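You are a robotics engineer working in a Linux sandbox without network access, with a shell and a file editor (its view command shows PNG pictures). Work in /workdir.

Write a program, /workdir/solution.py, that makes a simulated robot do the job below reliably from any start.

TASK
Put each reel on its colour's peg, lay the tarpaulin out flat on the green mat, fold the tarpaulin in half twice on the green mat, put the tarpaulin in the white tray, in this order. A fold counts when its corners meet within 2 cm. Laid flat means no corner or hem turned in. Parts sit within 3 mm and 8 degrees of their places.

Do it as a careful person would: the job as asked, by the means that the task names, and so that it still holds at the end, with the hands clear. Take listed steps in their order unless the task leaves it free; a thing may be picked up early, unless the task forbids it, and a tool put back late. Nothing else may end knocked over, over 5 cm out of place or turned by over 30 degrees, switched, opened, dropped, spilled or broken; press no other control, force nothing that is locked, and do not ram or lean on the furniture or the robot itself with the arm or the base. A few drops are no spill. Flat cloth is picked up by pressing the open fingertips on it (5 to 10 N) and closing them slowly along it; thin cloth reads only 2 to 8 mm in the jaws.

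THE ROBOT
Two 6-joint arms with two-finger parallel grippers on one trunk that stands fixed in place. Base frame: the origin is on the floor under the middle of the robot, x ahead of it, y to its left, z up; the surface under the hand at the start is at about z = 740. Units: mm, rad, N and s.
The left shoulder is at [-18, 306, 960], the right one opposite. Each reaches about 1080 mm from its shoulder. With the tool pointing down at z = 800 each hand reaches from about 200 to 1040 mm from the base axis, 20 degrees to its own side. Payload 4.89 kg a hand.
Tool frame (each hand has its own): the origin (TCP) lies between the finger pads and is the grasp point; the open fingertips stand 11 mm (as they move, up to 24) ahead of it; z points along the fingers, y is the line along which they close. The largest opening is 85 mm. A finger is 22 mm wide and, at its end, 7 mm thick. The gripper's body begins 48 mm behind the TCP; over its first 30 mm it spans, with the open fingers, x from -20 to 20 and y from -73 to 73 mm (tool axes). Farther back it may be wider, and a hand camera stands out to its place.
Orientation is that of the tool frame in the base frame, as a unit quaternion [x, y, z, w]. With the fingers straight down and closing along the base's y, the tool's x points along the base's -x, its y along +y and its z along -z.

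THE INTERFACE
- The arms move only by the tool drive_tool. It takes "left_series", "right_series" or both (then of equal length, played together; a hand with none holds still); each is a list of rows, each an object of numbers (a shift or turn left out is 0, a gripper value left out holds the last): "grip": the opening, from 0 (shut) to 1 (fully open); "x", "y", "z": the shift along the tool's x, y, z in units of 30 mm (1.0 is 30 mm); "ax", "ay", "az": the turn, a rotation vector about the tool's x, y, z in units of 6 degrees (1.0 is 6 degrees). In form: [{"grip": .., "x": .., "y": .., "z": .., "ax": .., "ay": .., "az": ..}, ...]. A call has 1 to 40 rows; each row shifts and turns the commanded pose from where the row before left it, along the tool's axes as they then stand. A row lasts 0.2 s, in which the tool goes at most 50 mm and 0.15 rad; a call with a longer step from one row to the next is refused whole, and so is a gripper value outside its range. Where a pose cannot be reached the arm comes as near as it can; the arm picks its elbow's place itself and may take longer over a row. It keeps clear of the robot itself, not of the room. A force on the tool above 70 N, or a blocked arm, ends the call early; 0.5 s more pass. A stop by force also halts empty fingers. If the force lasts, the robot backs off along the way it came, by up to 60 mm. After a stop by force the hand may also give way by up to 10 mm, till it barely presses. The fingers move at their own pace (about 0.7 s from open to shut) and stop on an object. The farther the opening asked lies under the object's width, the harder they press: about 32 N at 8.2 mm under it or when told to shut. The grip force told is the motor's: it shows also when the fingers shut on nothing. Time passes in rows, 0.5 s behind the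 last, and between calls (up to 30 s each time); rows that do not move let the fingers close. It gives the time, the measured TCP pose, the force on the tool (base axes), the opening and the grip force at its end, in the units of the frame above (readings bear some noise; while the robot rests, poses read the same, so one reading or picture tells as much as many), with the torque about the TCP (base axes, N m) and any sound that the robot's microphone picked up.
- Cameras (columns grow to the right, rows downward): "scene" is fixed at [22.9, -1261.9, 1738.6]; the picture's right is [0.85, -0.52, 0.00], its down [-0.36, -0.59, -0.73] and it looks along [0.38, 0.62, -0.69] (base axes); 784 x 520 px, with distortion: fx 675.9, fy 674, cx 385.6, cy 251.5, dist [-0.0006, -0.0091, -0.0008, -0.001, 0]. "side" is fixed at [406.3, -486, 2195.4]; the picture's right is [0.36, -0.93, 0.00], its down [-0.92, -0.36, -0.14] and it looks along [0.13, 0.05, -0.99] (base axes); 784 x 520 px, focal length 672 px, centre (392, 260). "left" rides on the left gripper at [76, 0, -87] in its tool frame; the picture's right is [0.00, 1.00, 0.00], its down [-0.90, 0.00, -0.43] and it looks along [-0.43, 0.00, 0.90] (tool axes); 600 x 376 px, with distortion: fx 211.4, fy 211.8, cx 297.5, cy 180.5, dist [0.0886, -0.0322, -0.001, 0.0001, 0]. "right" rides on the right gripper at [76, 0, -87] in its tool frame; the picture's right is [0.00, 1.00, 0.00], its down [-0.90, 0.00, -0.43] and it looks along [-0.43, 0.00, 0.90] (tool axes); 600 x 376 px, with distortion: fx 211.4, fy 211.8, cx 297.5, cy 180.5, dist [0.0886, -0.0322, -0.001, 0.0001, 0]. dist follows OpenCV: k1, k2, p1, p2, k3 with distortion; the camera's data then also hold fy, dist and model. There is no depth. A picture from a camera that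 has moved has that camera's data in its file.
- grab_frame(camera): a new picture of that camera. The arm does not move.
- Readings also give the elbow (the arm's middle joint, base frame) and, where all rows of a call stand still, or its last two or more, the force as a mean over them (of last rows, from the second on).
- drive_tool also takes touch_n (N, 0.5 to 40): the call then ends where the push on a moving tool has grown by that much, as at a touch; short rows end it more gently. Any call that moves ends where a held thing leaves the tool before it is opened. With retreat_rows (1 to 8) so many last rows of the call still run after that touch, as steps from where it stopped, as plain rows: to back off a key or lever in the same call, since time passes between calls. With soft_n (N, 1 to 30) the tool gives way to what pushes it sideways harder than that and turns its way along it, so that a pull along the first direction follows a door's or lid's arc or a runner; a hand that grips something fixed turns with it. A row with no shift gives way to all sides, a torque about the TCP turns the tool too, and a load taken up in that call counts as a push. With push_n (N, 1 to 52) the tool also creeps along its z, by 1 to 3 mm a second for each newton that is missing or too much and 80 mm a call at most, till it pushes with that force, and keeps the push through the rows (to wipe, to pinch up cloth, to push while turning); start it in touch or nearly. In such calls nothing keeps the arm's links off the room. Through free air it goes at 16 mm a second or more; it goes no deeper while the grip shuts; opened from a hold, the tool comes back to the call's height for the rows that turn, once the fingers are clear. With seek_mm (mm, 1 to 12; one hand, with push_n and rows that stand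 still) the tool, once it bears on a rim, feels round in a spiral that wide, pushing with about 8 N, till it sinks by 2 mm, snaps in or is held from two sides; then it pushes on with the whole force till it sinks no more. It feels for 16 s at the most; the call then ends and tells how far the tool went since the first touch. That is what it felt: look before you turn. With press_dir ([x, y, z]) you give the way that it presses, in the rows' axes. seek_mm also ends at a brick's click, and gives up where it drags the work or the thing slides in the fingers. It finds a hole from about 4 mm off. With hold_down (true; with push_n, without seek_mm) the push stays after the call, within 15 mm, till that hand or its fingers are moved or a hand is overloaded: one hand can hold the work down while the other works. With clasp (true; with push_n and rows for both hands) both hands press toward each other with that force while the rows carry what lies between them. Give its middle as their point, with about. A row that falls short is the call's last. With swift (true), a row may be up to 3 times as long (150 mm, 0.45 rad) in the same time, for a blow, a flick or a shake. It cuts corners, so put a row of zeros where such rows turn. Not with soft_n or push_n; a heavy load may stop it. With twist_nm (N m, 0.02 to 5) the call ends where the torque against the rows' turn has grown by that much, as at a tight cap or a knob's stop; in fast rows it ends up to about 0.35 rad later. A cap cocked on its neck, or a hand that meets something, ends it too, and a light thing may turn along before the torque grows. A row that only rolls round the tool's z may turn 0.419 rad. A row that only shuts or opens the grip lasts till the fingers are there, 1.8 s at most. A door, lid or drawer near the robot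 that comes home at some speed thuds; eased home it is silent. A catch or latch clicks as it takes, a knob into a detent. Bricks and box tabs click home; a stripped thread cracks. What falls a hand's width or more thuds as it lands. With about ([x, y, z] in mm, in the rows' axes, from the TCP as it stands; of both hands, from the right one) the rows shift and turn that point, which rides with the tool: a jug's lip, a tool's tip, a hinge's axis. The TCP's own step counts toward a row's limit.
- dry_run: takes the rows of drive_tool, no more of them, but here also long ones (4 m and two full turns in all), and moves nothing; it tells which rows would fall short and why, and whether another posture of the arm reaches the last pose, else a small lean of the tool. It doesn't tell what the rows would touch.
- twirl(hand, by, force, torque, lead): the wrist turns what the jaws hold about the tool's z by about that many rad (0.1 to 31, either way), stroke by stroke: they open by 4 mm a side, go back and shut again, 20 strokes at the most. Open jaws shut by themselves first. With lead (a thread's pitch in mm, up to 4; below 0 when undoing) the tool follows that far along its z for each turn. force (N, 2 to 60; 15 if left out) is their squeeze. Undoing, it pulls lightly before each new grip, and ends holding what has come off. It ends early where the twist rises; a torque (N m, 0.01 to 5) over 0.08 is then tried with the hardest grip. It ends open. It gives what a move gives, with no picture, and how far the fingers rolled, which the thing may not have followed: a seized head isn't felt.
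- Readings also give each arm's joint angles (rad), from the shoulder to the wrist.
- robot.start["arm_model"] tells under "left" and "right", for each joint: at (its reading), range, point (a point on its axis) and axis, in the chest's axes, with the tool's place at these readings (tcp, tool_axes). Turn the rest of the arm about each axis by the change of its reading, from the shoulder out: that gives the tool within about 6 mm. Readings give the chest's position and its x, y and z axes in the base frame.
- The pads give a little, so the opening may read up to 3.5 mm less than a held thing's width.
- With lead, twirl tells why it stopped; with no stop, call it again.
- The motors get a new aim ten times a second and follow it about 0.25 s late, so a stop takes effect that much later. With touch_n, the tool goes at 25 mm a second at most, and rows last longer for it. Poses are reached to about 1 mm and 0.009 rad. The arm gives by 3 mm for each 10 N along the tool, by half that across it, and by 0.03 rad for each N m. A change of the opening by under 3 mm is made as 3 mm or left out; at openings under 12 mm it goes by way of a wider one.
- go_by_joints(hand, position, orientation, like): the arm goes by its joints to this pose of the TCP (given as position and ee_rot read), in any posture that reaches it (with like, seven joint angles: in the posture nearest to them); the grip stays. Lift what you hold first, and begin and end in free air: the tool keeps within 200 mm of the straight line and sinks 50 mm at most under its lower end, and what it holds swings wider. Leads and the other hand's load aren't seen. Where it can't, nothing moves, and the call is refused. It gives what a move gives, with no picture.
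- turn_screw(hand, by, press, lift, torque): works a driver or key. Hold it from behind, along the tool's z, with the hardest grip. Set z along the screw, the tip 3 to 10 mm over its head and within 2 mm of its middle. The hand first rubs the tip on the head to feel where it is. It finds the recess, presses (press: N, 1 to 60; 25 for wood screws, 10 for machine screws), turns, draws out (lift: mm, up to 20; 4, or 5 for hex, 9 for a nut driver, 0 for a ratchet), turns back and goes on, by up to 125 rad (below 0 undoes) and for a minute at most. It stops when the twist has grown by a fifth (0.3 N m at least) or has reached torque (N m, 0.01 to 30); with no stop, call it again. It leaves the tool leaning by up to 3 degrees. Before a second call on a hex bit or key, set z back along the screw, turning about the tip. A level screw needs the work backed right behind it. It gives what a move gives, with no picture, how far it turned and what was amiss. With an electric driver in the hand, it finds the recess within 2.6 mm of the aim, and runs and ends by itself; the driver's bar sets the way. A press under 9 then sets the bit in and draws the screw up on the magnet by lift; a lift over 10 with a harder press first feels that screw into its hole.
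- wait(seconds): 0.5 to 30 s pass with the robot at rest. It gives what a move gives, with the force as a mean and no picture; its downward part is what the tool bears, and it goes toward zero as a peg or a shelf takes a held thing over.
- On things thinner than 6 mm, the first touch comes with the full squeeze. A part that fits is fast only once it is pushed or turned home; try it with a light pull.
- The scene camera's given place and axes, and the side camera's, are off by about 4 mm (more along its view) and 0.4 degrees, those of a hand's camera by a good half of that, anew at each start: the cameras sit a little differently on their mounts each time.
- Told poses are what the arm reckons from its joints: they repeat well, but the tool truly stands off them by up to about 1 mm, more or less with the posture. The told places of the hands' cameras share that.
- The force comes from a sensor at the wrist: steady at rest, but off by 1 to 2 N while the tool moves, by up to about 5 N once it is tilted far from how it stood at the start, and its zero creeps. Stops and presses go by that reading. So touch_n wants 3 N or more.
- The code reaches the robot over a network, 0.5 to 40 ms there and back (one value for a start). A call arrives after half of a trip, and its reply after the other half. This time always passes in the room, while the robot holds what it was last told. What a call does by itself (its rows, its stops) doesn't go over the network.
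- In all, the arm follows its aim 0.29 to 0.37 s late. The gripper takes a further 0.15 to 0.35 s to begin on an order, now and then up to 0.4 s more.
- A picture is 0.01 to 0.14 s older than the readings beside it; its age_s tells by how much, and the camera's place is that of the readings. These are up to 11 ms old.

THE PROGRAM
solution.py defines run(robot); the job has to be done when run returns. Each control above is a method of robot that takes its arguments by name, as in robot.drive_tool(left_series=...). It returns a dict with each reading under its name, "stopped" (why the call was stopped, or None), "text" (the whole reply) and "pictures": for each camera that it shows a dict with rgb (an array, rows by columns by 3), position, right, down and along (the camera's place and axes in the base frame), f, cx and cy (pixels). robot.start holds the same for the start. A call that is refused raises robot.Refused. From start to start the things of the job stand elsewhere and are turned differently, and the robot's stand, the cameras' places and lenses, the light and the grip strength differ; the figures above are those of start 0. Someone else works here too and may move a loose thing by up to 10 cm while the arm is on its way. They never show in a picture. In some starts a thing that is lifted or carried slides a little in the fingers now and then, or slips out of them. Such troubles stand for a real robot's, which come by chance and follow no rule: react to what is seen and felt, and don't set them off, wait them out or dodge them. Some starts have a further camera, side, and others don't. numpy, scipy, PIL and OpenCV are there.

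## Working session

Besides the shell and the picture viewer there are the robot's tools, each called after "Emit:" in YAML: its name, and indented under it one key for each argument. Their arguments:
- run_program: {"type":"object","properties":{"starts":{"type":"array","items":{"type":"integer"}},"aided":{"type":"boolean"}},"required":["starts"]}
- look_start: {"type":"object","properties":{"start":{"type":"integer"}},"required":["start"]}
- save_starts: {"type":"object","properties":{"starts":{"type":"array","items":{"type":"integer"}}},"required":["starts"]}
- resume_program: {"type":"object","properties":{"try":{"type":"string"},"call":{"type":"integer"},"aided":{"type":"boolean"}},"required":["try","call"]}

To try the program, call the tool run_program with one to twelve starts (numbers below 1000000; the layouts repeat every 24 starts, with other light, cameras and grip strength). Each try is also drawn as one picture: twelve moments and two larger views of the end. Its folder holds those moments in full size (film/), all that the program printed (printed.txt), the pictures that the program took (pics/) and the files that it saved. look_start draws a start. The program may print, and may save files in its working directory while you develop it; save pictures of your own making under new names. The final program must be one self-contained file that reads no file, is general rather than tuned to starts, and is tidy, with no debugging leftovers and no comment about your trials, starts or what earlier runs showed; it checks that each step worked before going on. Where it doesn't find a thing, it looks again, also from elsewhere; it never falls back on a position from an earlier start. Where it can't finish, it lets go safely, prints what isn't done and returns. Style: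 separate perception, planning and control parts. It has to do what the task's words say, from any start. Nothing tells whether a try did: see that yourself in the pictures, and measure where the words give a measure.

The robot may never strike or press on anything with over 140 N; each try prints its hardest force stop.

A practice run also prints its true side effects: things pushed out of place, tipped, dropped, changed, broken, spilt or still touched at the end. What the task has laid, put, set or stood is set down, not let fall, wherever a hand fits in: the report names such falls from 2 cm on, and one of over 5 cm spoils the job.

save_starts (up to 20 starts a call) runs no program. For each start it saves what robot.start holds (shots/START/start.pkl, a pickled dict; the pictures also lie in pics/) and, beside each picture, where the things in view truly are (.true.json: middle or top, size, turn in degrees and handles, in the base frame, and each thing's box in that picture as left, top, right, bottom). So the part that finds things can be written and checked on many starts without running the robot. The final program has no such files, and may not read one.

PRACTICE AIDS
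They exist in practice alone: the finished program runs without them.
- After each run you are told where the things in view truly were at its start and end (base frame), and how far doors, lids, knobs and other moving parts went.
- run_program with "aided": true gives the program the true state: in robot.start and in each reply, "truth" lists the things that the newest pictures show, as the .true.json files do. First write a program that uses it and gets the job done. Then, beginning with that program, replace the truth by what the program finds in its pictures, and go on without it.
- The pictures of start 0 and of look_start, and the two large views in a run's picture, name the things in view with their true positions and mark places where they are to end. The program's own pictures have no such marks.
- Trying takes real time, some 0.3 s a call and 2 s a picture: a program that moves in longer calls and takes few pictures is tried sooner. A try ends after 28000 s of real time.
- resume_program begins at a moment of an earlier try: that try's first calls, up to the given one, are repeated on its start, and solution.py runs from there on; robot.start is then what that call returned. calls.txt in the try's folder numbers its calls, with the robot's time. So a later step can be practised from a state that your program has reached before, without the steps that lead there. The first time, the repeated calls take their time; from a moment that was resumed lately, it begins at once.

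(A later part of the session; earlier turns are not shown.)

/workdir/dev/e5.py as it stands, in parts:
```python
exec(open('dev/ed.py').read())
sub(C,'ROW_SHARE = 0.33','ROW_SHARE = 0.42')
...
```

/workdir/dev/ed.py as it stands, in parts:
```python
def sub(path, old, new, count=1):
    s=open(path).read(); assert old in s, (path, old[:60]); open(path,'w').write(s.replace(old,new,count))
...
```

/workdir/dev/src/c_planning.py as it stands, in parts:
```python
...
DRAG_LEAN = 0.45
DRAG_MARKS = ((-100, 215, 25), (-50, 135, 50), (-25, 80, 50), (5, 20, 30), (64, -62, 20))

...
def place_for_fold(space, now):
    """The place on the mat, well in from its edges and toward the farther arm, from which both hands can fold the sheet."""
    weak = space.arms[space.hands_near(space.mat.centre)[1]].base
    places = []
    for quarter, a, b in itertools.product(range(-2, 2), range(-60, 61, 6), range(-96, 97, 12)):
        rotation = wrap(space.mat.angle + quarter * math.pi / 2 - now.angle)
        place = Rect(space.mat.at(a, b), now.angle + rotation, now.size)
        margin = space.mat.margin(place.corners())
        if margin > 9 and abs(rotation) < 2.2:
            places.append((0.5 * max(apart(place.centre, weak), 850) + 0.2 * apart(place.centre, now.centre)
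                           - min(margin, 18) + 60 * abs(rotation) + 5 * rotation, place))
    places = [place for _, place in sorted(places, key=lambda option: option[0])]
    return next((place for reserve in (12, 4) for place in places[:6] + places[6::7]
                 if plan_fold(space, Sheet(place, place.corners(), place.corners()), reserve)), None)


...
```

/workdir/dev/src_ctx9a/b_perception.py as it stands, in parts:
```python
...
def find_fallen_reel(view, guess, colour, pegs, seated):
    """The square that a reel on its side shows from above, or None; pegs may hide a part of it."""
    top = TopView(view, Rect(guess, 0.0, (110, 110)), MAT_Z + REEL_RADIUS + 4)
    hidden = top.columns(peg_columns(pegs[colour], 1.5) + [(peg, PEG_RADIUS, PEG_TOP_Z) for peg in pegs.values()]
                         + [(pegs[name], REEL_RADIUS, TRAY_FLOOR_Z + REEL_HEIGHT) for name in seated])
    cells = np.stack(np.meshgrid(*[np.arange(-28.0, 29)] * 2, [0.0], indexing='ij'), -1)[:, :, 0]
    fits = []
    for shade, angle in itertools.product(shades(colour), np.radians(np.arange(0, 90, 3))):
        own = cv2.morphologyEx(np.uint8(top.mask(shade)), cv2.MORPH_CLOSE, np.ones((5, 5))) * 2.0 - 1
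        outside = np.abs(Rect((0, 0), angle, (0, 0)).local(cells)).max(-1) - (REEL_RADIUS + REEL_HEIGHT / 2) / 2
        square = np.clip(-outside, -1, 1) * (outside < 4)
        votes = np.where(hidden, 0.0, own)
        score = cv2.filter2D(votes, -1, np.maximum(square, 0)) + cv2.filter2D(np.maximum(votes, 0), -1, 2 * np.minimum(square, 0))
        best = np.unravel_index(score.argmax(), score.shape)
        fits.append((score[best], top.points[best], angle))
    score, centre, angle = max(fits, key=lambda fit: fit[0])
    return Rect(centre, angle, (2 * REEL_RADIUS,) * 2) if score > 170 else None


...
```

```bash
cd /workdir && cat dev/src/e_job.py; cat dev/src/z_harness.py; cat dev/build.sh
```

```text
# ======================================================================
# The job
# ======================================================================

FLAT = 10.0
EVEN = 18.0
MET = 8.0
SIZE_TOLERANCE = 25.0
HEM_RELEASE = 20.0


class Job:
    """The steps of the job, each checked before the next begins."""

    def __init__(self, robot):
        self.rig = Rig(robot)
        self.space = self.hands = self.tray = self.pegs = self.tarp = self.sheet = self.edge = None
        self.open_side = self.lower_shift = None
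        self.reels = {}
        self.vain_places = {colour: [] for colour in COLOURS}
        self.seated = set()
        self.tried = []
        self.folds_done = 0

    def steps(self):
        return ([('finding the mat, the tray and the reels', self.survey)]
                + [(f'the {colour} reel on its peg', lambda colour=colour: self.put_on_peg(colour))
                   for colour in COLOURS]
                + [('laying the tarpaulin out', self.lay_out), ('the first fold', self.fold),
                   ('the second fold', self.fold_again), ('the tarpaulin in the tray', self.stow)])

    # ---- looking

    def search(self, find, point, height, what, yaw=None):
        """Look down at point, and then from places around it, till find(view) gives something."""
        mat = self.space.mat
        yaw = mat.angle if yaw is None else yaw
        for a, b, rise in ((0, 0, 1.0), (-60, 40, 1.15), (60, -60, 1.15), (0, -140, 1.3), (-120, 0, 1.3)):
            spot = at_height(point + a * mat.u + b * mat.v, MAT_Z)
            view = self.rig.look(self.hands, spot, rise * height, yaw, ahead=0.19 * height)
            found = None if view is None else find(view)
            if found is not None:
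                return found
        raise Failed(f'{what} was not found')

    def survey(self):
        start = self.rig.robot.start
        views = [View(camera, picture) for camera, picture in start['pictures'].items()]
        found = find_mat(views) or find_mat(views + [self.rig.view(camera) for camera in start['pictures']])
        if not found:
            raise Failed('the mat was not found')
        self.space = self.rig.space = Workspace(start, *found)
        self.hands = self.space.hands_near(self.space.mat.centre)

        def overview(view):
            found = find_mat([view])
            pegs = found and find_pegs(view, found[0].grown(330))
            tray = pegs and find_tray(view, pegs)
            return (view, found, pegs, tray) if tray else None

        self.rig.make_room(self.hands[0], [self.rig.pose(self.hands[0])], 400)
        view, found, self.pegs, self.tray = self.search(overview, self.space.mat.centre, 470, 'the tray')
        self.space = self.rig.space = Workspace(start, *found)
        self.tarp = found[1]
        self.note_reels(view, self.space.mat.grown(120))
        for hand in self.hands[::-1]:
            if not self.calibrate(hand):
                self.locate_tray()
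                self.calibrate(hand)

    def locate_tray(self):
        near = self.tray.outline.at(-70, 0)

        def tray_and_pegs(view):
            pegs = find_pegs(view, Rect(near, self.space.mat.angle, (600, 500)))
            tray = pegs and find_tray(view, pegs)
            return (tray, pegs) if tray else None

        self.tray, self.pegs = self.search(tray_and_pegs, near, 340, 'the tray')

    def note_reels(self, view, area):
        for colour in set(COLOURS) - self.seated:
            place = find_reel(view, area, colour, self.pegs, self.vain_places[colour])
            if place is not None:
                self.reels[colour] = place

    def calibrate(self, hand):
        """Learn how the hand's camera sits on its mount, from the pegs' discs seen from four sides."""
        facing = bearing(self.tray.outline.centre - self.space.arms[hand].base)
        sightings = []
        for yaw in facing + np.radians([135, 45, -45, -135]):
            view = self.rig.look([hand], min(self.pegs.values(), key=heading(yaw).dot), 175, yaw)
            for colour in COLOURS if view else ():
                disc = find_round_top(view, at_height(self.pegs[colour], TRAY_FLOOR_Z), colour, DISC_RADIUS, 20)
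                if disc:
                    sightings.append((view, colour, *disc))
        fit = fit_mount(sightings)
        if fit:
            self.rig.mounts[hand] = fit[0]
            self.pegs.update(fit[1])
        return bool(fit)

    # ---- the reels

    def put_on_peg(self, colour):
        for _ in range(8):
            try:
                square, centre = self.inspect_reel(colour)
                plan = centre is not None and self.reel_plan(colour)
                if plan:
                    return self.carry_reel(colour, plan)
                self.rescue(colour, square, centre is not None)
            except Failed as failure:
                print(f'The {colour} reel: {failure}.')
                self.reels.pop(colour, None)
                self.rig.rise(HANDS)
        raise Failed(f'the {colour} reel could not be put on its peg')

    def reel_plan(self, colour):
        """The plan for taking the reel straight to its peg, or None."""
        if self.tray.outline.margin(self.reels[colour]) > 0:
            return None
        others = [place for name, place in self.reels.items() if name != colour]
        return plan_reel(self.space, self.hands, self.reels[colour], self.pegs[colour], others, self.tray)

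    def inspect_reel(self, colour):
        """Look at the reel from close by; returns the square it covers, and its centre if it stands upright."""
        mat = self.space.mat

        def reel_in(view):
            self.note_reels(view, Rect(mat.at(60, -90), mat.angle, (520, 900)))
            return self.reels.get(colour)

        if colour not in self.reels:
            try:
                self.search(reel_in, mat.at(0, -130), 470, 'it')
            except Failed:
                self.vain_places[colour].clear()
                raise
        for _ in range(3):
            guess, plan = at_height(self.reels[colour], MAT_Z + REEL_HEIGHT), self.reel_plan(colour)
            view = self.rig.look([plan.hand] if plan else self.hands, guess, 145, plan.yaw if plan else mat.angle)
            if view is None:
                raise Failed('no hand gets near it')
            del self.reels[colour]
            self.note_reels(view, Rect(guess, 0.0, (280, 280)))
            top = find_round_top(view, guess, colour, REEL_RADIUS, 20)
            square = None if top else find_fallen_reel(view, guess, colour, self.pegs, self.seated)
            top = top or square and find_circle(view, at_height(square.centre, guess[2] + 1), REEL_RADIUS)
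            if top:
                self.reels[colour] = centre = at_height(top[0], MAT_Z + REEL_HEIGHT / 2)
                return Rect(centre, 0.0, (2 * REEL_RADIUS,) * 2), centre
            if square:
                self.reels[colour] = square.centre
                if apart(square.centre, guess) < 12:
                    return square, None
            if colour not in self.reels:
                break
        self.vain_places[colour].append(guess)
        raise Failed('it is no longer where it was seen')

    def rescue(self, colour, square, upright):
        """Bring a reel that is far off, in the tray or on its side to the middle of the mat, and stand it up."""
        rig = self.rig
        columns = [(peg, REEL_RADIUS if name in self.seated else PEG_RADIUS) for name, peg in self.pegs.items()]
        columns += [(place, REEL_RADIUS + 3) for name, place in self.reels.items() if name != colour]
        plan = plan_rescue(self.space, self.hands, square, upright, columns, self.tray, self.tried)
        if plan is None:
            raise Failed('the fingers cannot get round it')
        hand, pose = plan.hand, rescue_pose(plan.place, plan.yaw, plan.lean)
        self.tried.append(plan.pick)
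        rig.take_reel(hand, plan.pick, plan.opening, SHALLOW_GRIP)
        self.tried.clear()
        if not upright and not plan.lean:
            if rig.holds_reel_by_its_ends(hand):
                quarter = math.copysign(math.pi / 2, wrap(self.space.arms[hand].facing(pose) - plan.yaw))
                rig.set_down(hand, rescue_pose(plan.place, plan.yaw + quarter))
                rig.take_reel(hand, pose)
            rig.travel({hand: Pose(at_height(pose.p, rig.pose(hand).p[2]), pose.R)})
            pose = rescue_pose(plan.place, plan.yaw, TIPPING_LEAN)
        rig.set_down(hand, pose)
        self.reels[colour] = plan.place

    def carry_reel(self, colour, plan):
        rig = self.rig
        pick = reel_pose(self.reels[colour], plan.pick_axes)
        rig.take_reel(plan.hand, pick)
        try:
            self.seat(colour, plan)
        except Failed:
            if rig.holds_reel(plan.hand):
                rig.rise([plan.hand])
                rig.set_down(plan.hand, pick)
                self.locate_tray()
            raise
        self.seated.add(colour)
        del self.reels[colour]

    def seat(self, colour, plan):
        rig, peg = self.rig, at_height(self.pegs[colour], TRAY_FLOOR_Z)
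        rig.travel({plan.hand: camera_over(peg, reel_pose(at_height(peg, REEL_CARRY_Z), plan.place_axes))})
        disc = find_round_top(rig.view(plan.hand), peg, colour, DISC_RADIUS, 20)
        if not disc:
            raise Failed('its peg is not where it was seen')
        self.pegs[colour] = peg = disc[0]
        if not rig.seat_reel(plan.hand, reel_pose(peg + REEL_HEIGHT / 2 * UP, plan.place_axes)):
            raise Failed('it did not go down over the peg')
        rig.grip([plan.hand], REEL_RELEASE)
        rig.rise([plan.hand])
        if not reel_is_seated(rig.view(plan.hand), peg, colour):
            raise Failed('it is not seen on its peg')

    # ---- the tarpaulin

    def measure(self, expected):
        """Look at the tarpaulin as a whole."""
        def whole_sheet(view):
            sheet = find_sheet(view, expected, MAT_Z + 1.5 * 2 ** self.folds_done)
            return sheet if sheet and view.project(sheet.rect.grown(8).corners() + MAT_Z * UP)[1].all() else None

        depth = np.ptp(self.space.mat.local(expected.corners())[:, 0])
        self.sheet = self.search(whole_sheet, expected.centre, 1.15 * depth + 85, 'the tarpaulin')

    def slide(self, plan):
        if not plan:
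            raise Failed('the hands cannot reach the tarpaulin where they would have to')
        self.rig.slide(plan)
        self.measure(plan.result)

    def arrange(self):
        """Smooth and move the sheet till it lies flat on the mat where both hands can fold it; returns that plan."""
        mat = self.space.mat
        for _ in range(12):
            short = slack(self.sheet.corners, TARP_SIZE).max(1)
            on_mat = mat.margin(self.sheet.corners) > 2
            stretch = short.max() > FLAT and plan_stretch(self.space, self.sheet, TARP_SIZE, short.argmax())
            fold = on_mat and short.max() <= FLAT and plan_fold(self.space, self.sheet)
            if fold:
                return fold
            place = not stretch and place_for_fold(self.space, self.sheet.rect)
            self.slide(stretch or place and plan_pull(self.space, self.sheet.rect, place))
        raise Failed('it does not lie flat on the mat')

    def lay_out(self):
        mat = self.space.mat
        expected = Rect(self.tarp, mat.angle + math.pi / 2, TARP_SIZE)
        sheet = self.search(lambda view: find_sheet(view, expected, MAT_Z), mat.at(0, MAT_SIZE[1] / 2 - 40), 480,
                            'the tarpaulin')
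        edge = sheet.corners[0] - sheet.corners[3]
        inward = left_of(unit(edge))
        rect = Rect((sheet.corners[0] + sheet.corners[3] + inward * TARP_SIZE[0]) / 2, bearing(inward), TARP_SIZE)
        place = place_for_fold(self.space, rect)
        self.slide(place and plan_pull(self.space, rect, place))
        self.arrange()

    def corner_gaps(self, plan):
        """How far apart the corners would come to lie, judged from the lifted fold; None if they are not seen."""
        rig = self.rig
        tips = {hand: at_height(rig.tips(hand), MAT_Z + 1) for hand in HANDS}
        along = unit(tips['left'] - tips['right'])
        spread = self.sheet.rect.size[1] / 2 - FOLD_OPENING / 2 - 0.8 * plan.track[0][1]
        gaps = []
        for hand, outward in zip(HANDS, (along, -along)):
            view = rig.view(hand)
            corners = [find_corner(view, tips[hand] + 18 * outward + spread * side, unit(outward + side))
                       for side in (plan.direction, -plan.direction)]
            if any(corner is None for corner in corners):
                return None
            gaps.append([(corners[1] - corners[0]) @ along,
                         np.diff([abs((corner - tips[hand]) @ left_of(along)) for corner in corners])[0]])
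        return np.array(gaps)

    def fold(self):
        rig = self.rig
        for _ in range(6):
            plan = self.arrange()
            if rig.pinch(plan):
                paths = rig.tent(plan)
                gaps = self.corner_gaps(plan) if paths else None
                if gaps is not None and np.linalg.norm(gaps, axis=1).max() < EVEN and rig.carry(paths):
                    rig.let_slip(HANDS, RELEASE_OPENING)
                    self.open_side, self.lower_shift = -plan.direction, lower_layer_shift(self.sheet, plan.direction)
                    return self.check_fold(plan.result)
                rig.put_back(plan)
            else:
                rig.unpinch(plan)
            self.measure(self.sheet.rect)
        raise Failed('the hands got no even hold of the tarpaulin')

    def check_fold(self, expected):
        self.folds_done += 1
        self.measure(expected)
        self.check_shape(self.space.mat, 'on the mat')

    def check_shape(self, place, where):
        """The tarpaulin has to have the size that its folds give it, and to lie within place."""
        size = np.divide(TARP_SIZE, (self.folds_done, 2))
        if np.abs(np.sort(self.sheet.rect.size) - np.sort(size)).max() > SIZE_TOLERANCE:
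            raise Failed(f'it does not lie neatly folded {where}')
        if place.margin(self.sheet.corners) < -15:
            raise Failed(f'it does not lie wholly {where}')

    def half_turn(self):
        self.slide(plan_half_turn(self.space, self.sheet.rect))
        self.open_side = -self.open_side

    def loose_side(self):
        """1 if the loose corners lie on the left, seen from the table's edge, and -1 if on the right."""
        return 1 if self.open_side @ self.space.mat.v > 0 else -1

    def jut_out(self, flat, overhangs):
        """Slide the folded sheet, whose shape is that of flat, till its near hem juts out over the table's edge."""
        mat = self.space.mat
        room = (mat.size[1] - flat.rect.size[1]) / 2 - 18
        side = np.clip((40 - mat.at(-mat.size[0] / 2, 0)[1]) / mat.v[1], -room, room)
        if self.edge is None:
            self.edge = self.search(lambda view: find_table_edge(view, mat, side), mat.at(-mat.size[0] / 2, side), 300,
                                    "the table's edge")
        for _ in range(5):
            self.sheet = straightened(self.sheet, flat)
            depths, along = self.edge.local(self.sheet.corners[[0, 3]]).T
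            if np.all(abs(depths + overhangs) < 4.5) and abs(along.mean() - side) < 15:
                return Station(self.edge.at(-SCOOP_GAP, along.mean(), TABLE_Z + 5), self.edge.angle, SCOOP_LEAN)
            now = self.sheet.rect
            self.slide(plan_shift(self.space, [now, over_the_edge(self.sheet, self.edge, side, overhangs)],
                                  min(0.0, 70 - now.size[0] / 2)))
        raise Failed("its hem does not come to lie along the table's edge")

    def carry_by_hem(self, overhangs, plans):
        """Take all layers of the near hem at the table's edge, and carry it by the first usable of plans(grasp)."""
        rig = self.rig
        flat = self.sheet = sheet_facing(self.sheet, self.space.mat.u)
        for more in (0, 3, 6):
            grasp = self.jut_out(flat, overhangs + more)
            plan = next((plan for plan in plans(grasp)
                         if rig.reaches({hand: path[1] for hand, path in hem_paths(plan.grips, scoop(grasp)).items()})),
                        None)
            if plan is None:
                raise Failed("the hands cannot reach the hem at the table's edge")
            if rig.take_hem(plan, 2 ** self.folds_done) and rig.carry(hem_paths(plan.grips, plan.stations)):
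                return plan
            print('The fingers did not hold the whole hem.')
            rig.leave_hem(plan)
            self.measure(self.sheet.rect)
        raise Failed('the fingers got no hold of its hem')

    def fold_again(self):
        if self.lower_shift @ self.space.mat.u > 2:
            self.half_turn()
        side = self.loose_side()
        plan = self.carry_by_hem(np.full(2, OVERHANG),
                                 lambda grasp: second_fold_plans(self.space, self.sheet, grasp, side))
        for _ in range(2):
            offset = self.corner_offset(plan, side)
            if offset is None or length(offset) < MET:
                break
            plan = corrected(plan, *(0.7 * offset))
            if not self.rig.carry(hem_paths(plan.grips, plan.stations[-2:3:-1] + plan.stations[3:])):
                break
        self.rig.let_slip(plan.grips, HEM_RELEASE)
        end, size = plan.stations[-1], self.sheet.rect.size / (2, 1)
        middle = end.point + (flap(self.sheet, plan.grasp) - size[0] / 2) * heading(end.angle)
        self.check_fold(Rect(middle, end.angle, size))

    def corner_offset(self, plan, side):
        """How far the lower corner at side lies ahead and to the left of where the held one will fall.

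        None where the camera of the hand that holds that corner has no steep view of it.
        """
        hand = 'left' if side > 0 else 'right'
        if plan.grips[hand].slant > 0.46:
            return None
        held = Rect(self.rig.tips(hand), plan.stations[-1].angle, (0, 0))
        landing = held.at(flap(self.sheet, plan.grasp), side * HEM_INSET, MAT_Z + 2)
        corner = find_corner(self.rig.view(hand), landing, unit(held.u + side * held.v))
        return None if corner is None else held.local(corner) - held.local(landing)

    def stow(self):
        self.locate_tray()
        bay, overhangs = self.tray.bay.facing(self.space.mat.u), np.full(2, OVERHANG)
        if both_reach(self.space, bay):
            self.half_turn()
            overhangs += np.array([7, 0])[::self.loose_side()]
        plan = self.carry_by_hem(overhangs, lambda grasp: stow_plans(self.space, self.sheet, grasp, bay))
        self.rig.let_slip(plan.grips, HEM_RELEASE - 4)
        self.measure(bay.grown(-10))
        self.check_shape(bay, 'in the tray')

    def let_go(self):
        """Set down whatever is held, and take both hands away."""
        if self.space is None:
            return
        for hand in HANDS:
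            if 1.2 < self.rig.opening(hand) < REEL_RELEASE - 4:
                self.rig.set_down(hand)
        for hand in HANDS:
            self.rig.park(hand, [self.rig.pose(other_hand(hand))])


def run(robot):
    job = Job(robot)
    steps = job.steps()
    for number, (_, step) in enumerate(steps):
        try:
            step()
        except (Failed, robot.Refused) as failure:
            print(f'Stopped: {failure}.')
            print('Not done: ' + '; '.join(name for name, _ in steps[number:]) + '.')
            break
    else:
        print('Done.')
    job.let_go()


# ---------------------------------------------------------------- dev harness
import time as _time, traceback as _tb, pickle as _pk
np.set_printoptions(precision=1, suppress=True, linewidth=200)
_STARTS = [(555,-81),(559,399),(459,456),(562,486),(453,476),(442,472),(488,478),(481,432),(565,346),(635,371),(571,491),(631,499),(443,407),(504,473),(480,364),(618,452),(569,317),(485,430),(555,294),(427,363),(548,463),(434,354),(480,447),(593,432)]
def log(*a):
    with open('log.txt', 'a') as f: print(*a, file=f)
class _Robot:
    def __init__(s, r):
        s.r = r; s.start = r.start; s.Refused = r.Refused; s.truth = r.start.get('truth'); s.n = 0; s.t0 = _time.time(); s.clock = 0
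    def __getattr__(s, k):
        f = getattr(s.r, k)
        def call(**kw):
            s.n += 1
            r = f(**kw)
            s.clock = r.get('clock', s.clock)
            if r.get('truth'): s.truth = r['truth']
            hs = [h for h in HANDS if f'{h}_series' in kw]
            if k == 'dry_run': log('  dry', r['text'][:60]); s.n -= 1
            elif k == 'grab_frame': log(f'  #{s.n} grab {kw["camera"]}')
            else: log(f'  #{s.n} t{s.clock} r{_time.time()-s.t0:.0f} {len(kw[hs[0]+"_series"]) if hs else k} rows', {a: b for a, b in kw.items() if 'series' not in a}, *[(h[0], r[h+'_position'], r[h+'_force'], r[h+'_opening']) for h in hs], ('STOP ' + r['stopped'][:150]) if r.get('stopped') else '')
            return r
        return call
    def thing(s, name):
        return next((t for t in s.truth or [] if t['name'] == name), None)
def _tarp(R, tag):
    t = R.thing('tarpaulin')
    if not t: return
    c = np.array(t['own_corners'])
    g = {f'{i}{j}': (c[i]-c[j]).round().astype(int).tolist() for i in range(4) for j in range(i+1, 4) if np.linalg.norm(c[i]-c[j]) < 100}
    log('TARP', tag, c.astype(int).tolist(), 'top', t['top_z'], 'open', t['lies_open'], g, 'MAX', round(max([np.linalg.norm(v) for v in g.values()] + [0]), 1))
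def _after(cls, name, fn):
    old = getattr(cls, name)
    def new(self, *a, **k):
        r = old(self, *a, **k); fn(self, r, *a, **k); return r
    setattr(cls, name, new)
def _before(cls, name, fn):
    old = getattr(cls, name)
    def new(self, *a, **k):
        fn(self, *a, **k); return old(self, *a, **k)
    setattr(cls, name, new)
def _rect(r): return f'[{r.centre[:2]} {math.degrees(r.angle):.1f} {r.size}]'
def _m(job, r, exp):
    log('SHEET', job.folds_done, _rect(job.sheet.rect), 'exp', _rect(exp), job.sheet.corners[:, :2].round().astype(int).tolist())
    _tarp(job.rig.robot, f'f{job.folds_done}')
_after(Job, 'measure', _m)
_after(Job, 'survey', lambda j, r: log('SURVEY mat', _rect(j.space.mat), 'limit', round(j.space.limit), 'bay', _rect(j.tray.bay), 'tray', _rect(j.tray.outline), {k: v[:2] for k, v in j.reels.items()}))
_after(Job, 'calibrate', lambda j, r, h: log('CALIB', h, j.rig.mounts.get(h), {k: v[:2] for k, v in j.pegs.items()}))
def _tk(rig, hand, pose, opening=None, spare=None):
    t = [x['centre'] for x in rig.robot.truth or [] if 'reel' in x['name'] and apart(x['centre'], pose.p) < 20]
    log('TAKE', hand, pose.p, np.degrees(yaw_and_lean(pose.R)[0]).round(), 'true', t)
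_before(Rig, 'take_reel', _tk)
_after(Rig, 'seat_reel', lambda rig, r, hand, pose: log('SEAT', r, pose.p, rig.pose(hand).p - pose.p))
_before(Rig, 'slide', lambda rig, p: log('SLIDE', {h: (q[0].p[:2], q[-1].p[:2]) for h, q in p.paths.items()}, _rect(p.result)))
def _pn(rig, r, p):
    log('PINCH', r, {h: (p.spots[h][:2], round(math.degrees(yaw_and_lean(p.axes[h])[0])), (yaw_and_lean(p.axes[h])[1][:2]*10).round(), rig.opening(h), rig.tips(h) - p.spots[h]) for h in p.spots}, 'dir', round(math.degrees(bearing(p.direction)), 1), np.array(p.track)[[2, -1], 0])
    rig.last_plan = p
_after(Rig, 'pinch', _pn)
WATCH = False
def _true_gaps(rig, plan):
    t = rig.robot.thing('tarpaulin')
    if not t: return None
    c = np.array(t['own_corners'], float)
    tips = {h: rig.tips(h) for h in HANDS}
    along = unit(at_height(tips['left'] - tips['right'], 0)); d = left_of(along) * math.copysign(1, left_of(along) @ plan.direction)
    return [((x - tips['right']) @ along, (x - tips['right']) @ d, x[2] - MAT_Z) for x in c]
def _cg(job, r, plan):
    tg = _true_gaps(job.rig, plan)
    log('TENT', job.folds_done, 'seen', None if r is None else r.round(1).tolist(), 'true', None if tg is None else np.array(tg).round(1).tolist(), 'span', round(apart(job.rig.tips('left'), job.rig.tips('right')), 1), 'open', [job.rig.opening(h) for h in HANDS])
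_after(Job, 'corner_gaps', _cg)
_before(Job, 'rescue', lambda j, c, sq, up: log('RESCUE', c, _rect(sq), up))
_after(Rig, 'press', lambda rig, r, poses, o, f: log('PRESS', o, f, {h[0]: (rig.force(h), (rig.pose(h).R.T @ rig.readings[h + '_torque'] * 1000).round(), round(rig.tips(h)[2] - MAT_Z, 1), round(1000 * rig.pose(h).R[2, 1])) for h in poses}))
_after(Rig, 'tauten', lambda rig, r, spots: log('TAUT', length(r['left']), rig.force('left'), rig.force('right')))
_co = Job.corner_offset
def _co2(j, plan, side):
    r = _co(j, plan, side); log('OFFS', side, r, 'other', _co(j, plan, -side), 'flap', round(flap(j.sheet, plan.grasp), 1), 'lean', plan.stations[-1].lean); return r
Job.corner_offset = _co2
_after(Rig, 'take_hem', lambda rig, r, plan, n: log('HOLD', r, {k: np.round(v, 1) for k, v in plan.grips.items()}, 'open', [rig.opening(h) for h in HANDS]))
_before(Job, 'fold_again', lambda j: log('SHIFT', j.lower_shift, j.open_side))
_print = print
def print(*a, **k):
    _print(*a, **k)
    if 'file' not in k: log('PRINT', *a)
_run = run
def run(robot):
    k = min(range(24), key=lambda i: apart(_STARTS[i], robot.start['left_position']))
    v = variant(k); globals().update(v)
    log('LAYOUT', k, v, _time.strftime('%H:%M:%S'))
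    R = _Robot(robot)
    try: (globals().get('experiment') or _run)(R)
    except Exception: log('CRASH', _tb.format_exc()); _print('CRASH')
    log('END', _time.strftime('%H:%M:%S'), R.clock)
#!/bin/bash
# build.sh [variant file] : dev build ; build.sh final : clean build
cd /workdir
if [ "$1" = final ]; then cat dev/src/[a-e]_*.py > solution.py; else cat dev/src/[a-e]_*.py dev/src/z_harness.py ${1:-dev/v0.py} > solution.py; fi
python3 -c "import ast;ast.parse(open('/workdir/solution.py').read())" && wc -l solution.py; date
```

```bash
cd /workdir && cp -r dev/src dev/src_ctx10a && python3 - <<'EOF'
exec(open('dev/ed.py').read())
sub(B, """        score = cv2.filter2D(votes, -1, np.maximum(square, 0)) + cv2.filter2D(np.maximum(votes, 0), -1, 2 * np.minimum(square, 0))
""", """        score = (cv2.filter2D(votes, -1, np.maximum(square, 0))
                 + cv2.filter2D(np.maximum(votes, 0), -1, 2 * np.minimum(square, 0)))
""")
sub(C, '''"""The place on the mat, well in from its edges and toward the farther arm, from which both hands can fold the sheet."""''',
 '''"""The place, well inside the mat and toward the farther arm, at which both hands can fold the sheet."""''')
sub(C, "DRAG_MARKS = (", "# The way of a drawn corner: along the bay's u and v from its middle, and above the table.\nDRAG_MARKS = (")
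EOF
dev/build.sh; cat dev/sm.py; cat dev/v0.py; sed -n 300,322p dev/src/c_planning.py
```

```text
1916 solution.py
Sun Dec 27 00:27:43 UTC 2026
#!/usr/bin/env python3
import sys,glob,re
for d in sorted(glob.glob(f'/workdir/runs/{sys.argv[1]}*')):
    L=open(d+'/log.txt').read().replace('np.float64','').replace('array','').split('\n'); out=[]
    for l in L:
        l=re.sub(r'\s+',' ',l)
        if l.startswith('LAYOUT'): out.append('\n'+d.split('/')[-1]+' '+l[7:-9])
        elif re.match('TARP f[12]',l): out.append(l[5:7]+':'+l.split()[-1])
        elif l.startswith('SHEET 2'): last=re.findall(r'\[[^][]*\]',l)[1]
        elif l.startswith('TENT'): out.append('T'+l.split(' true')[0][11:].replace(' ',''))
        elif l.startswith('OFFS'): out.append('\n    '+l.split(' flap')[0][5:]+' lean'+l.split('lean')[1][:5])
        elif l.startswith('HOLD'): out.append('\n  H'+l[5:].replace("'left': ",'L').replace("'right': ",'R').replace(' ','').replace('(','').replace(')',''))
        elif l.startswith(('PRINT','CRASH')): out.append('\n  '+l[6:150])
        elif 'STOP' in l and 'touch_n' not in l: out.append('\n  '+l[:30]+l[l.index('STOP'):][:120])
        elif l.startswith('END'): out.append('t='+l.split()[-1]+' size '+locals().get('last',''))
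    print(' '.join(out),end='')
print()
def variant(k): return {}


def slack(corners, size):
    """How much each side falls short of its length, as [axis][side]."""
    return np.array([[size[0] - apart(corners[0], corners[1]), size[0] - apart(corners[3], corners[2])],
                     [size[1] - apart(corners[0], corners[3]), size[1] - apart(corners[1], corners[2])]])


def plan_stretch(space, sheet, size, axis):
    """Two hands press near opposite hems and draw the slack out of the sheet, along the side that has most."""
    first, second = slack(sheet.corners, size)[axis].clip(0.1)
    ends = sheet.corners[[[0, 3], [1, 2]] if axis == 0 else [[0, 1], [3, 2]]]
    for share in np.clip(1.5 * (second - first) / (second + first), -1, 1) * np.array([1, 0.6, 0.3, 0]):
        weight = 0.5 + share * (0.5 - SLIDE_INSET / size[1 - axis])
        hems = [at_height((1 - weight) * one + weight * other, 0) for one, other in ends]
        outward = unit(hems[1] - hems[0])
        travel = max(0.0, size[axis] - apart(*hems)) / 2 + 3
        lines = [[hem + side * outward * distance for distance in (-SLIDE_INSET + 6, -SLIDE_INSET + 6 + travel)]
                 for hem, side in zip(hems, (-1, 1))]
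        pairs = [(left[0] + right[0], left[1], right[1]) for order in (lines, lines[::-1])
                 for left, right in itertools.product(*(_press_paths(space, hand, line, [sheet.rect.angle] * 2)
                                                        for hand, line in zip(HANDS, order)))]
        for _, *paths in sorted(pairs, key=lambda pair: pair[0]):
```

Emit:
run_program:
  starts: [960,984,1008,961,964,967,972,974,975,976,978,997]

```text
start 960: the program ran to its end; ended at 294 s after 166 calls; force stops 0; side effects: none; picture: runs/043_start960/film.png
truly, at the start (base frame, mm): red strap reel middle [610.0, -623.0, 755.0], turned -151.0 degrees; yellow strap reel middle [541.0, -532.0, 755.0], turned -167.0 degrees; green strap reel middle [606.0, -323.0, 755.0], turned -153.0 degrees; black strap reel middle [485.0, -445.0, 755.0], turned 73.0 degrees; tarpaulin middle [882.0, -227.0, 741.0], its own corners [[1109.0, -261.0, 745.0], [856.0, -9.0, 743.0], [664.0, -189.0, 745.0], [917.0, -445.0, 741.0]], 100% lying open; green mat top [636.0, -438.0, 742.0], turned -135.0 degrees; white tray top [430.0, -706.0, 745.0], turned -135.0 degrees; white tray middle [403.0, -679.0, 758.0], turned -135.0 degrees; spare servo middle [232.0, -733.0, 750.0], turned -127.0 degrees; bearing packet middle [308.0, -810.0, 749.0], turned -141.0 degrees
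truly, at the end (base frame, mm): red strap reel middle [367.0, -539.0, 758.0], turned -151.0 degrees; yellow strap reel middle [333.0, -573.0, 758.0], turned -167.0 degrees; green strap reel middle [298.0, -608.0, 758.0], turned -153.0 degrees; black strap reel middle [264.0, -643.0, 758.0], turned 92.0 degrees; tarpaulin middle [434.0, -712.0, 750.0], its own corners [[527.0, -769.0, 746.0], [513.0, -757.0, 746.0], [530.0, -760.0, 754.0], [533.0, -761.0, 747.0]], 28% lying open; green mat top [636.0, -438.0, 742.0], turned -135.0 degrees; white tray top [430.0, -706.0, 745.0], turned -135.0 degrees; white tray middle [403.0, -679.0, 758.0], turned -135.0 degrees; bearing packet middle [308.0, -810.0, 749.0], turned -141.0 degrees; spare servo middle [232.0, -733.0, 750.0], turned -127.0 degrees; spares box left side middle [231.0, -849.0, 741.0], turned to -0.0 degrees (shut 90.0, open 0.0); spares box left front ear middle [168.0, -786.0, 741.0], turned to -0.0 degrees (shut 90.0, open 0.0); spares box left back ear middle [293.0, -912.0, 741.0], turned to 0.0 degrees (shut 90.0, open 0.0); spares box left lid wing middle [350.0, -982.0, 741.0], turned to 0.0 degrees (shut 90.0, open 0.0)
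truly, parts that move: spares box left front ear turns from 90 (shut) to 0 (open) degrees: -0 at the start, -0 to -0 on the way, -0 at the end; spares box left side turns from 90 (shut) to 0 (open) degrees: -0 at the start, -0 to -0 on the way, -0 at the end; spares box left back ear turns from 90 (shut) to 0 (open) degrees: 0 at the start, 0 to 0 on the way, 0 at the end; spares box inner wall turns from 90 (shut) to 0 (open) degrees: -0 at the start, -0 to -0 on the way, -0 at the end; spares box wall top turns from 90 (shut) to 0 (open) degrees: -0 at the start, -0 to -0 on the way, -0 at the end; spares box front wall turns from 90 (shut) to 0 (open) degrees: -0 at the start, -0 to -0 on the way, -0 at the end; spares box left lid wing turns from 90 (shut) to 0 (open) degrees: 0 at the start, 0 to 0 on the way, 0 at the end; spares box back wall turns from 90 (shut) to 0 (open) degrees: -0 at the start, -0 to -0 on the way, -0 at the end
The black reel: it is no longer where it was seen.
Done.

start 984: the program ran to its end; ended at 321 s after 174 calls; force stops 0; side effects: none; picture: runs/043_start984/film.png
truly, at the start (base frame, mm): red strap reel middle [610.0, -623.0, 755.0], turned -151.0 degrees; yellow strap reel middle [541.0, -532.0, 755.0], turned -167.0 degrees; green strap reel middle [606.0, -323.0, 755.0], turned -153.0 degrees; black strap reel middle [485.0, -445.0, 755.0], turned 73.0 degrees; tarpaulin middle [882.0, -227.0, 741.0], its own corners [[1109.0, -261.0, 745.0], [856.0, -9.0, 743.0], [664.0, -189.0, 745.0], [917.0, -445.0, 741.0]], 100% lying open; green mat top [636.0, -438.0, 742.0], turned -135.0 degrees; white tray top [430.0, -706.0, 745.0], turned -135.0 degrees; white tray middle [403.0, -679.0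, 758.0], turned -135.0 degrees; bearing packet middle [308.0, -810.0, 749.0], turned -141.0 degrees; spare servo middle [232.0, -733.0, 750.0], turned -127.0 degrees; spares box left side middle [231.0, -849.0, 741.0], turned to -0.0 degrees (shut 90.0, open 0.0); spares box left back ear middle [293.0, -912.0, 741.0], turned to 0.0 degrees (shut 90.0, open 0.0); spares box left front ear middle [168.0, -786.0, 741.0], turned to -0.0 degrees (shut 90.0, open 0.0)
truly, at the end (base frame, mm): red strap reel middle [367.0, -540.0, 758.0], turned -151.0 degrees; yellow strap reel middle [331.0, -575.0, 758.0], turned -167.0 degrees; green strap reel middle [297.0, -609.0, 758.0], turned -152.0 degrees; black strap reel middle [263.0, -644.0, 758.0], turned 74.0 degrees; tarpaulin middle [431.0, -714.0, 749.0], its own corners [[531.0, -763.0, 746.0], [516.0, -758.0, 746.0], [526.0, -763.0, 754.0], [528.0, -764.0, 749.0]], 28% lying open; green mat top [636.0, -438.0, 742.0], turned -135.0 degrees; white tray top [430.0, -706.0, 745.0], turned -135.0 degrees; white tray middle [403.0, -680.0, 758.0], turned -135.0 degrees; bearing packet middle [308.0, -810.0, 749.0], turned -141.0 degrees; spare servo middle [232.0, -733.0, 750.0], turned -127.0 degrees; spares box left side middle [231.0, -849.0, 741.0], turned to -0.0 degrees (shut 90.0, open 0.0); spares box left front ear middle [168.0, -786.0, 741.0], turned to -0.0 degrees (shut 90.0, open 0.0); spares box left back ear middle [293.0, -912.0, 741.0], turned to 0.0 degrees (shut 90.0, open 0.0); spares box left lid wing middle [350.0, -982.0, 741.0], turned to 0.0 degrees (shut 90.0, open 0.0)
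truly, parts that move: spares box left side turns from 90 (shut) to 0 (open) degrees: -0 at the start, -0 to -0 on the way, -0 at the end; spares box left back ear turns from 90 (shut) to 0 (open) degrees: 0 at the start, 0 to 0 on the way, 0 at the end; spares box left front ear turns from 90 (shut) to 0 (open) degrees: -0 at the start, -0 to -0 on the way, -0 at the end; spares box inner wall turns from 90 (shut) to 0 (open) degrees: -0 at the start, -0 to -0 on the way, -0 at the end; spares box wall top turns from 90 (shut) to 0 (open) degrees: -0 at the start, -0 to -0 on the way, -0 at the end; spares box front wall turns from 90 (shut) to 0 (open) degrees: -0 at the start, -0 to -0 on the way, -0 at the end; spares box left lid wing turns from 90 (shut) to 0 (open) degrees: 0 at the start, 0 to 0 on the way, 0 at the end; spares box back wall turns from 90 (shut) to 0 (open) degrees: -0 at the start, -0 to -0 on the way, -0 at the end
The fingers did not hold the whole hem.
Done.

start 1008: the program ran to its end; ended at 299 s after 163 calls; force stops 0; side effects: none; picture: runs/043_start1008/film.png
truly, at the start (base frame, mm): red strap reel middle [610.0, -623.0, 755.0], turned -151.0 degrees; yellow strap reel middle [541.0, -532.0, 755.0], turned -167.0 degrees; green strap reel middle [606.0, -323.0, 755.0], turned -153.0 degrees; black strap reel middle [485.0, -445.0, 755.0], turned 73.0 degrees; tarpaulin middle [882.0, -227.0, 741.0], its own corners [[1109.0, -261.0, 745.0], [856.0, -9.0, 743.0], [664.0, -189.0, 745.0], [917.0, -445.0, 741.0]], 100% lying open; green mat top [636.0, -438.0, 742.0], turned -135.0 degrees; white tray top [430.0, -706.0, 745.0], turned -135.0 degrees; white tray middle [403.0, -679.0, 758.0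], turned -135.0 degrees; spare servo middle [232.0, -733.0, 750.0], turned -127.0 degrees; bearing packet middle [308.0, -810.0, 749.0], turned -141.0 degrees
truly, at the end (base frame, mm): red strap reel middle [366.0, -538.0, 758.0], turned -151.0 degrees; yellow strap reel middle [331.0, -574.0, 758.0], turned -168.0 degrees; green strap reel middle [297.0, -608.0, 758.0], turned -153.0 degrees; black strap reel middle [262.0, -643.0, 758.0], turned 73.0 degrees; tarpaulin middle [437.0, -709.0, 749.0], its own corners [[535.0, -762.0, 746.0], [520.0, -757.0, 746.0], [531.0, -758.0, 754.0], [533.0, -759.0, 748.0]], 28% lying open; green mat top [636.0, -438.0, 742.0], turned -135.0 degrees; white tray top [430.0, -706.0, 745.0], turned -135.0 degrees; white tray middle [403.0, -679.0, 758.0], turned -135.0 degrees; bearing packet middle [308.0, -810.0, 749.0], turned -141.0 degrees; spare servo middle [232.0, -733.0, 750.0], turned -127.0 degrees; spares box left side middle [231.0, -849.0, 741.0], turned to -0.0 degrees (shut 90.0, open 0.0); spares box left front ear middle [168.0, -786.0, 741.0], turned to -0.0 degrees (shut 90.0, open 0.0); spares box left back ear middle [293.0, -912.0, 741.0], turned to 0.0 degrees (shut 90.0, open 0.0); spares box left lid wing middle [350.0, -982.0, 741.0], turned to 0.0 degrees (shut 90.0, open 0.0)
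truly, parts that move: spares box left front ear turns from 90 (shut) to 0 (open) degrees: -0 at the start, -0 to -0 on the way, -0 at the end; spares box left side turns from 90 (shut) to 0 (open) degrees: -0 at the start, -0 to -0 on the way, -0 at the end; spares box inner wall turns from 90 (shut) to 0 (open) degrees: -0 at the start, -0 to -0 on the way, -0 at the end; spares box left back ear turns from 90 (shut) to 0 (open) degrees: 0 at the start, 0 to 0 on the way, 0 at the end; spares box wall top turns from 90 (shut) to 0 (open) degrees: -0 at the start, -0 to -0 on the way, -0 at the end; spares box front wall turns from 90 (shut) to 0 (open) degrees: -0 at the start, -0 to -0 on the way, -0 at the end; spares box left lid wing turns from 90 (shut) to 0 (open) degrees: 0 at the start, 0 to 0 on the way, 0 at the end; spares box back wall turns from 90 (shut) to 0 (open) degrees: -0 at the start, -0 to -0 on the way, -0 at the end
Done.

start 961: the program ran to its end; ended at 358 s after 186 calls; force stops 0; side effects: none; picture: runs/043_start961/film.png
truly, at the start (base frame, mm): red strap reel middle [747.0, 151.0, 755.0], turned 56.0 degrees; yellow strap reel middle [865.0, 43.0, 755.0], turned 118.0 degrees; green strap reel middle [790.0, 273.0, 755.0], turned -120.0 degrees; black strap reel middle [780.0, 67.0, 755.0], turned -90.0 degrees; tarpaulin middle [736.0, 522.0, 741.0], its own corners [[909.0, 647.0, 710.0], [563.0, 647.0, 757.0], [560.0, 387.0, 742.0], [919.0, 401.0, 743.0]], 98% lying open; green mat top [760.0, 190.0, 742.0], turned -90.0 degrees; white tray top [803.0, -145.0, 745.0], turned -90.0 degrees; white tray middle [765.0, -145.0, 758.0], turned -90.0 degrees; spare servo middle [682.0, -305.0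, 750.0], turned -82.0 degrees; bearing packet middle [790.0, -305.0, 749.0], turned -96.0 degrees; spares box left front ear middle [675.0, -387.0, 741.0], turned to -0.0 degrees (shut 90.0, open 0.0); spares box left side middle [764.0, -387.0, 741.0], turned to -0.0 degrees (shut 90.0, open 0.0)
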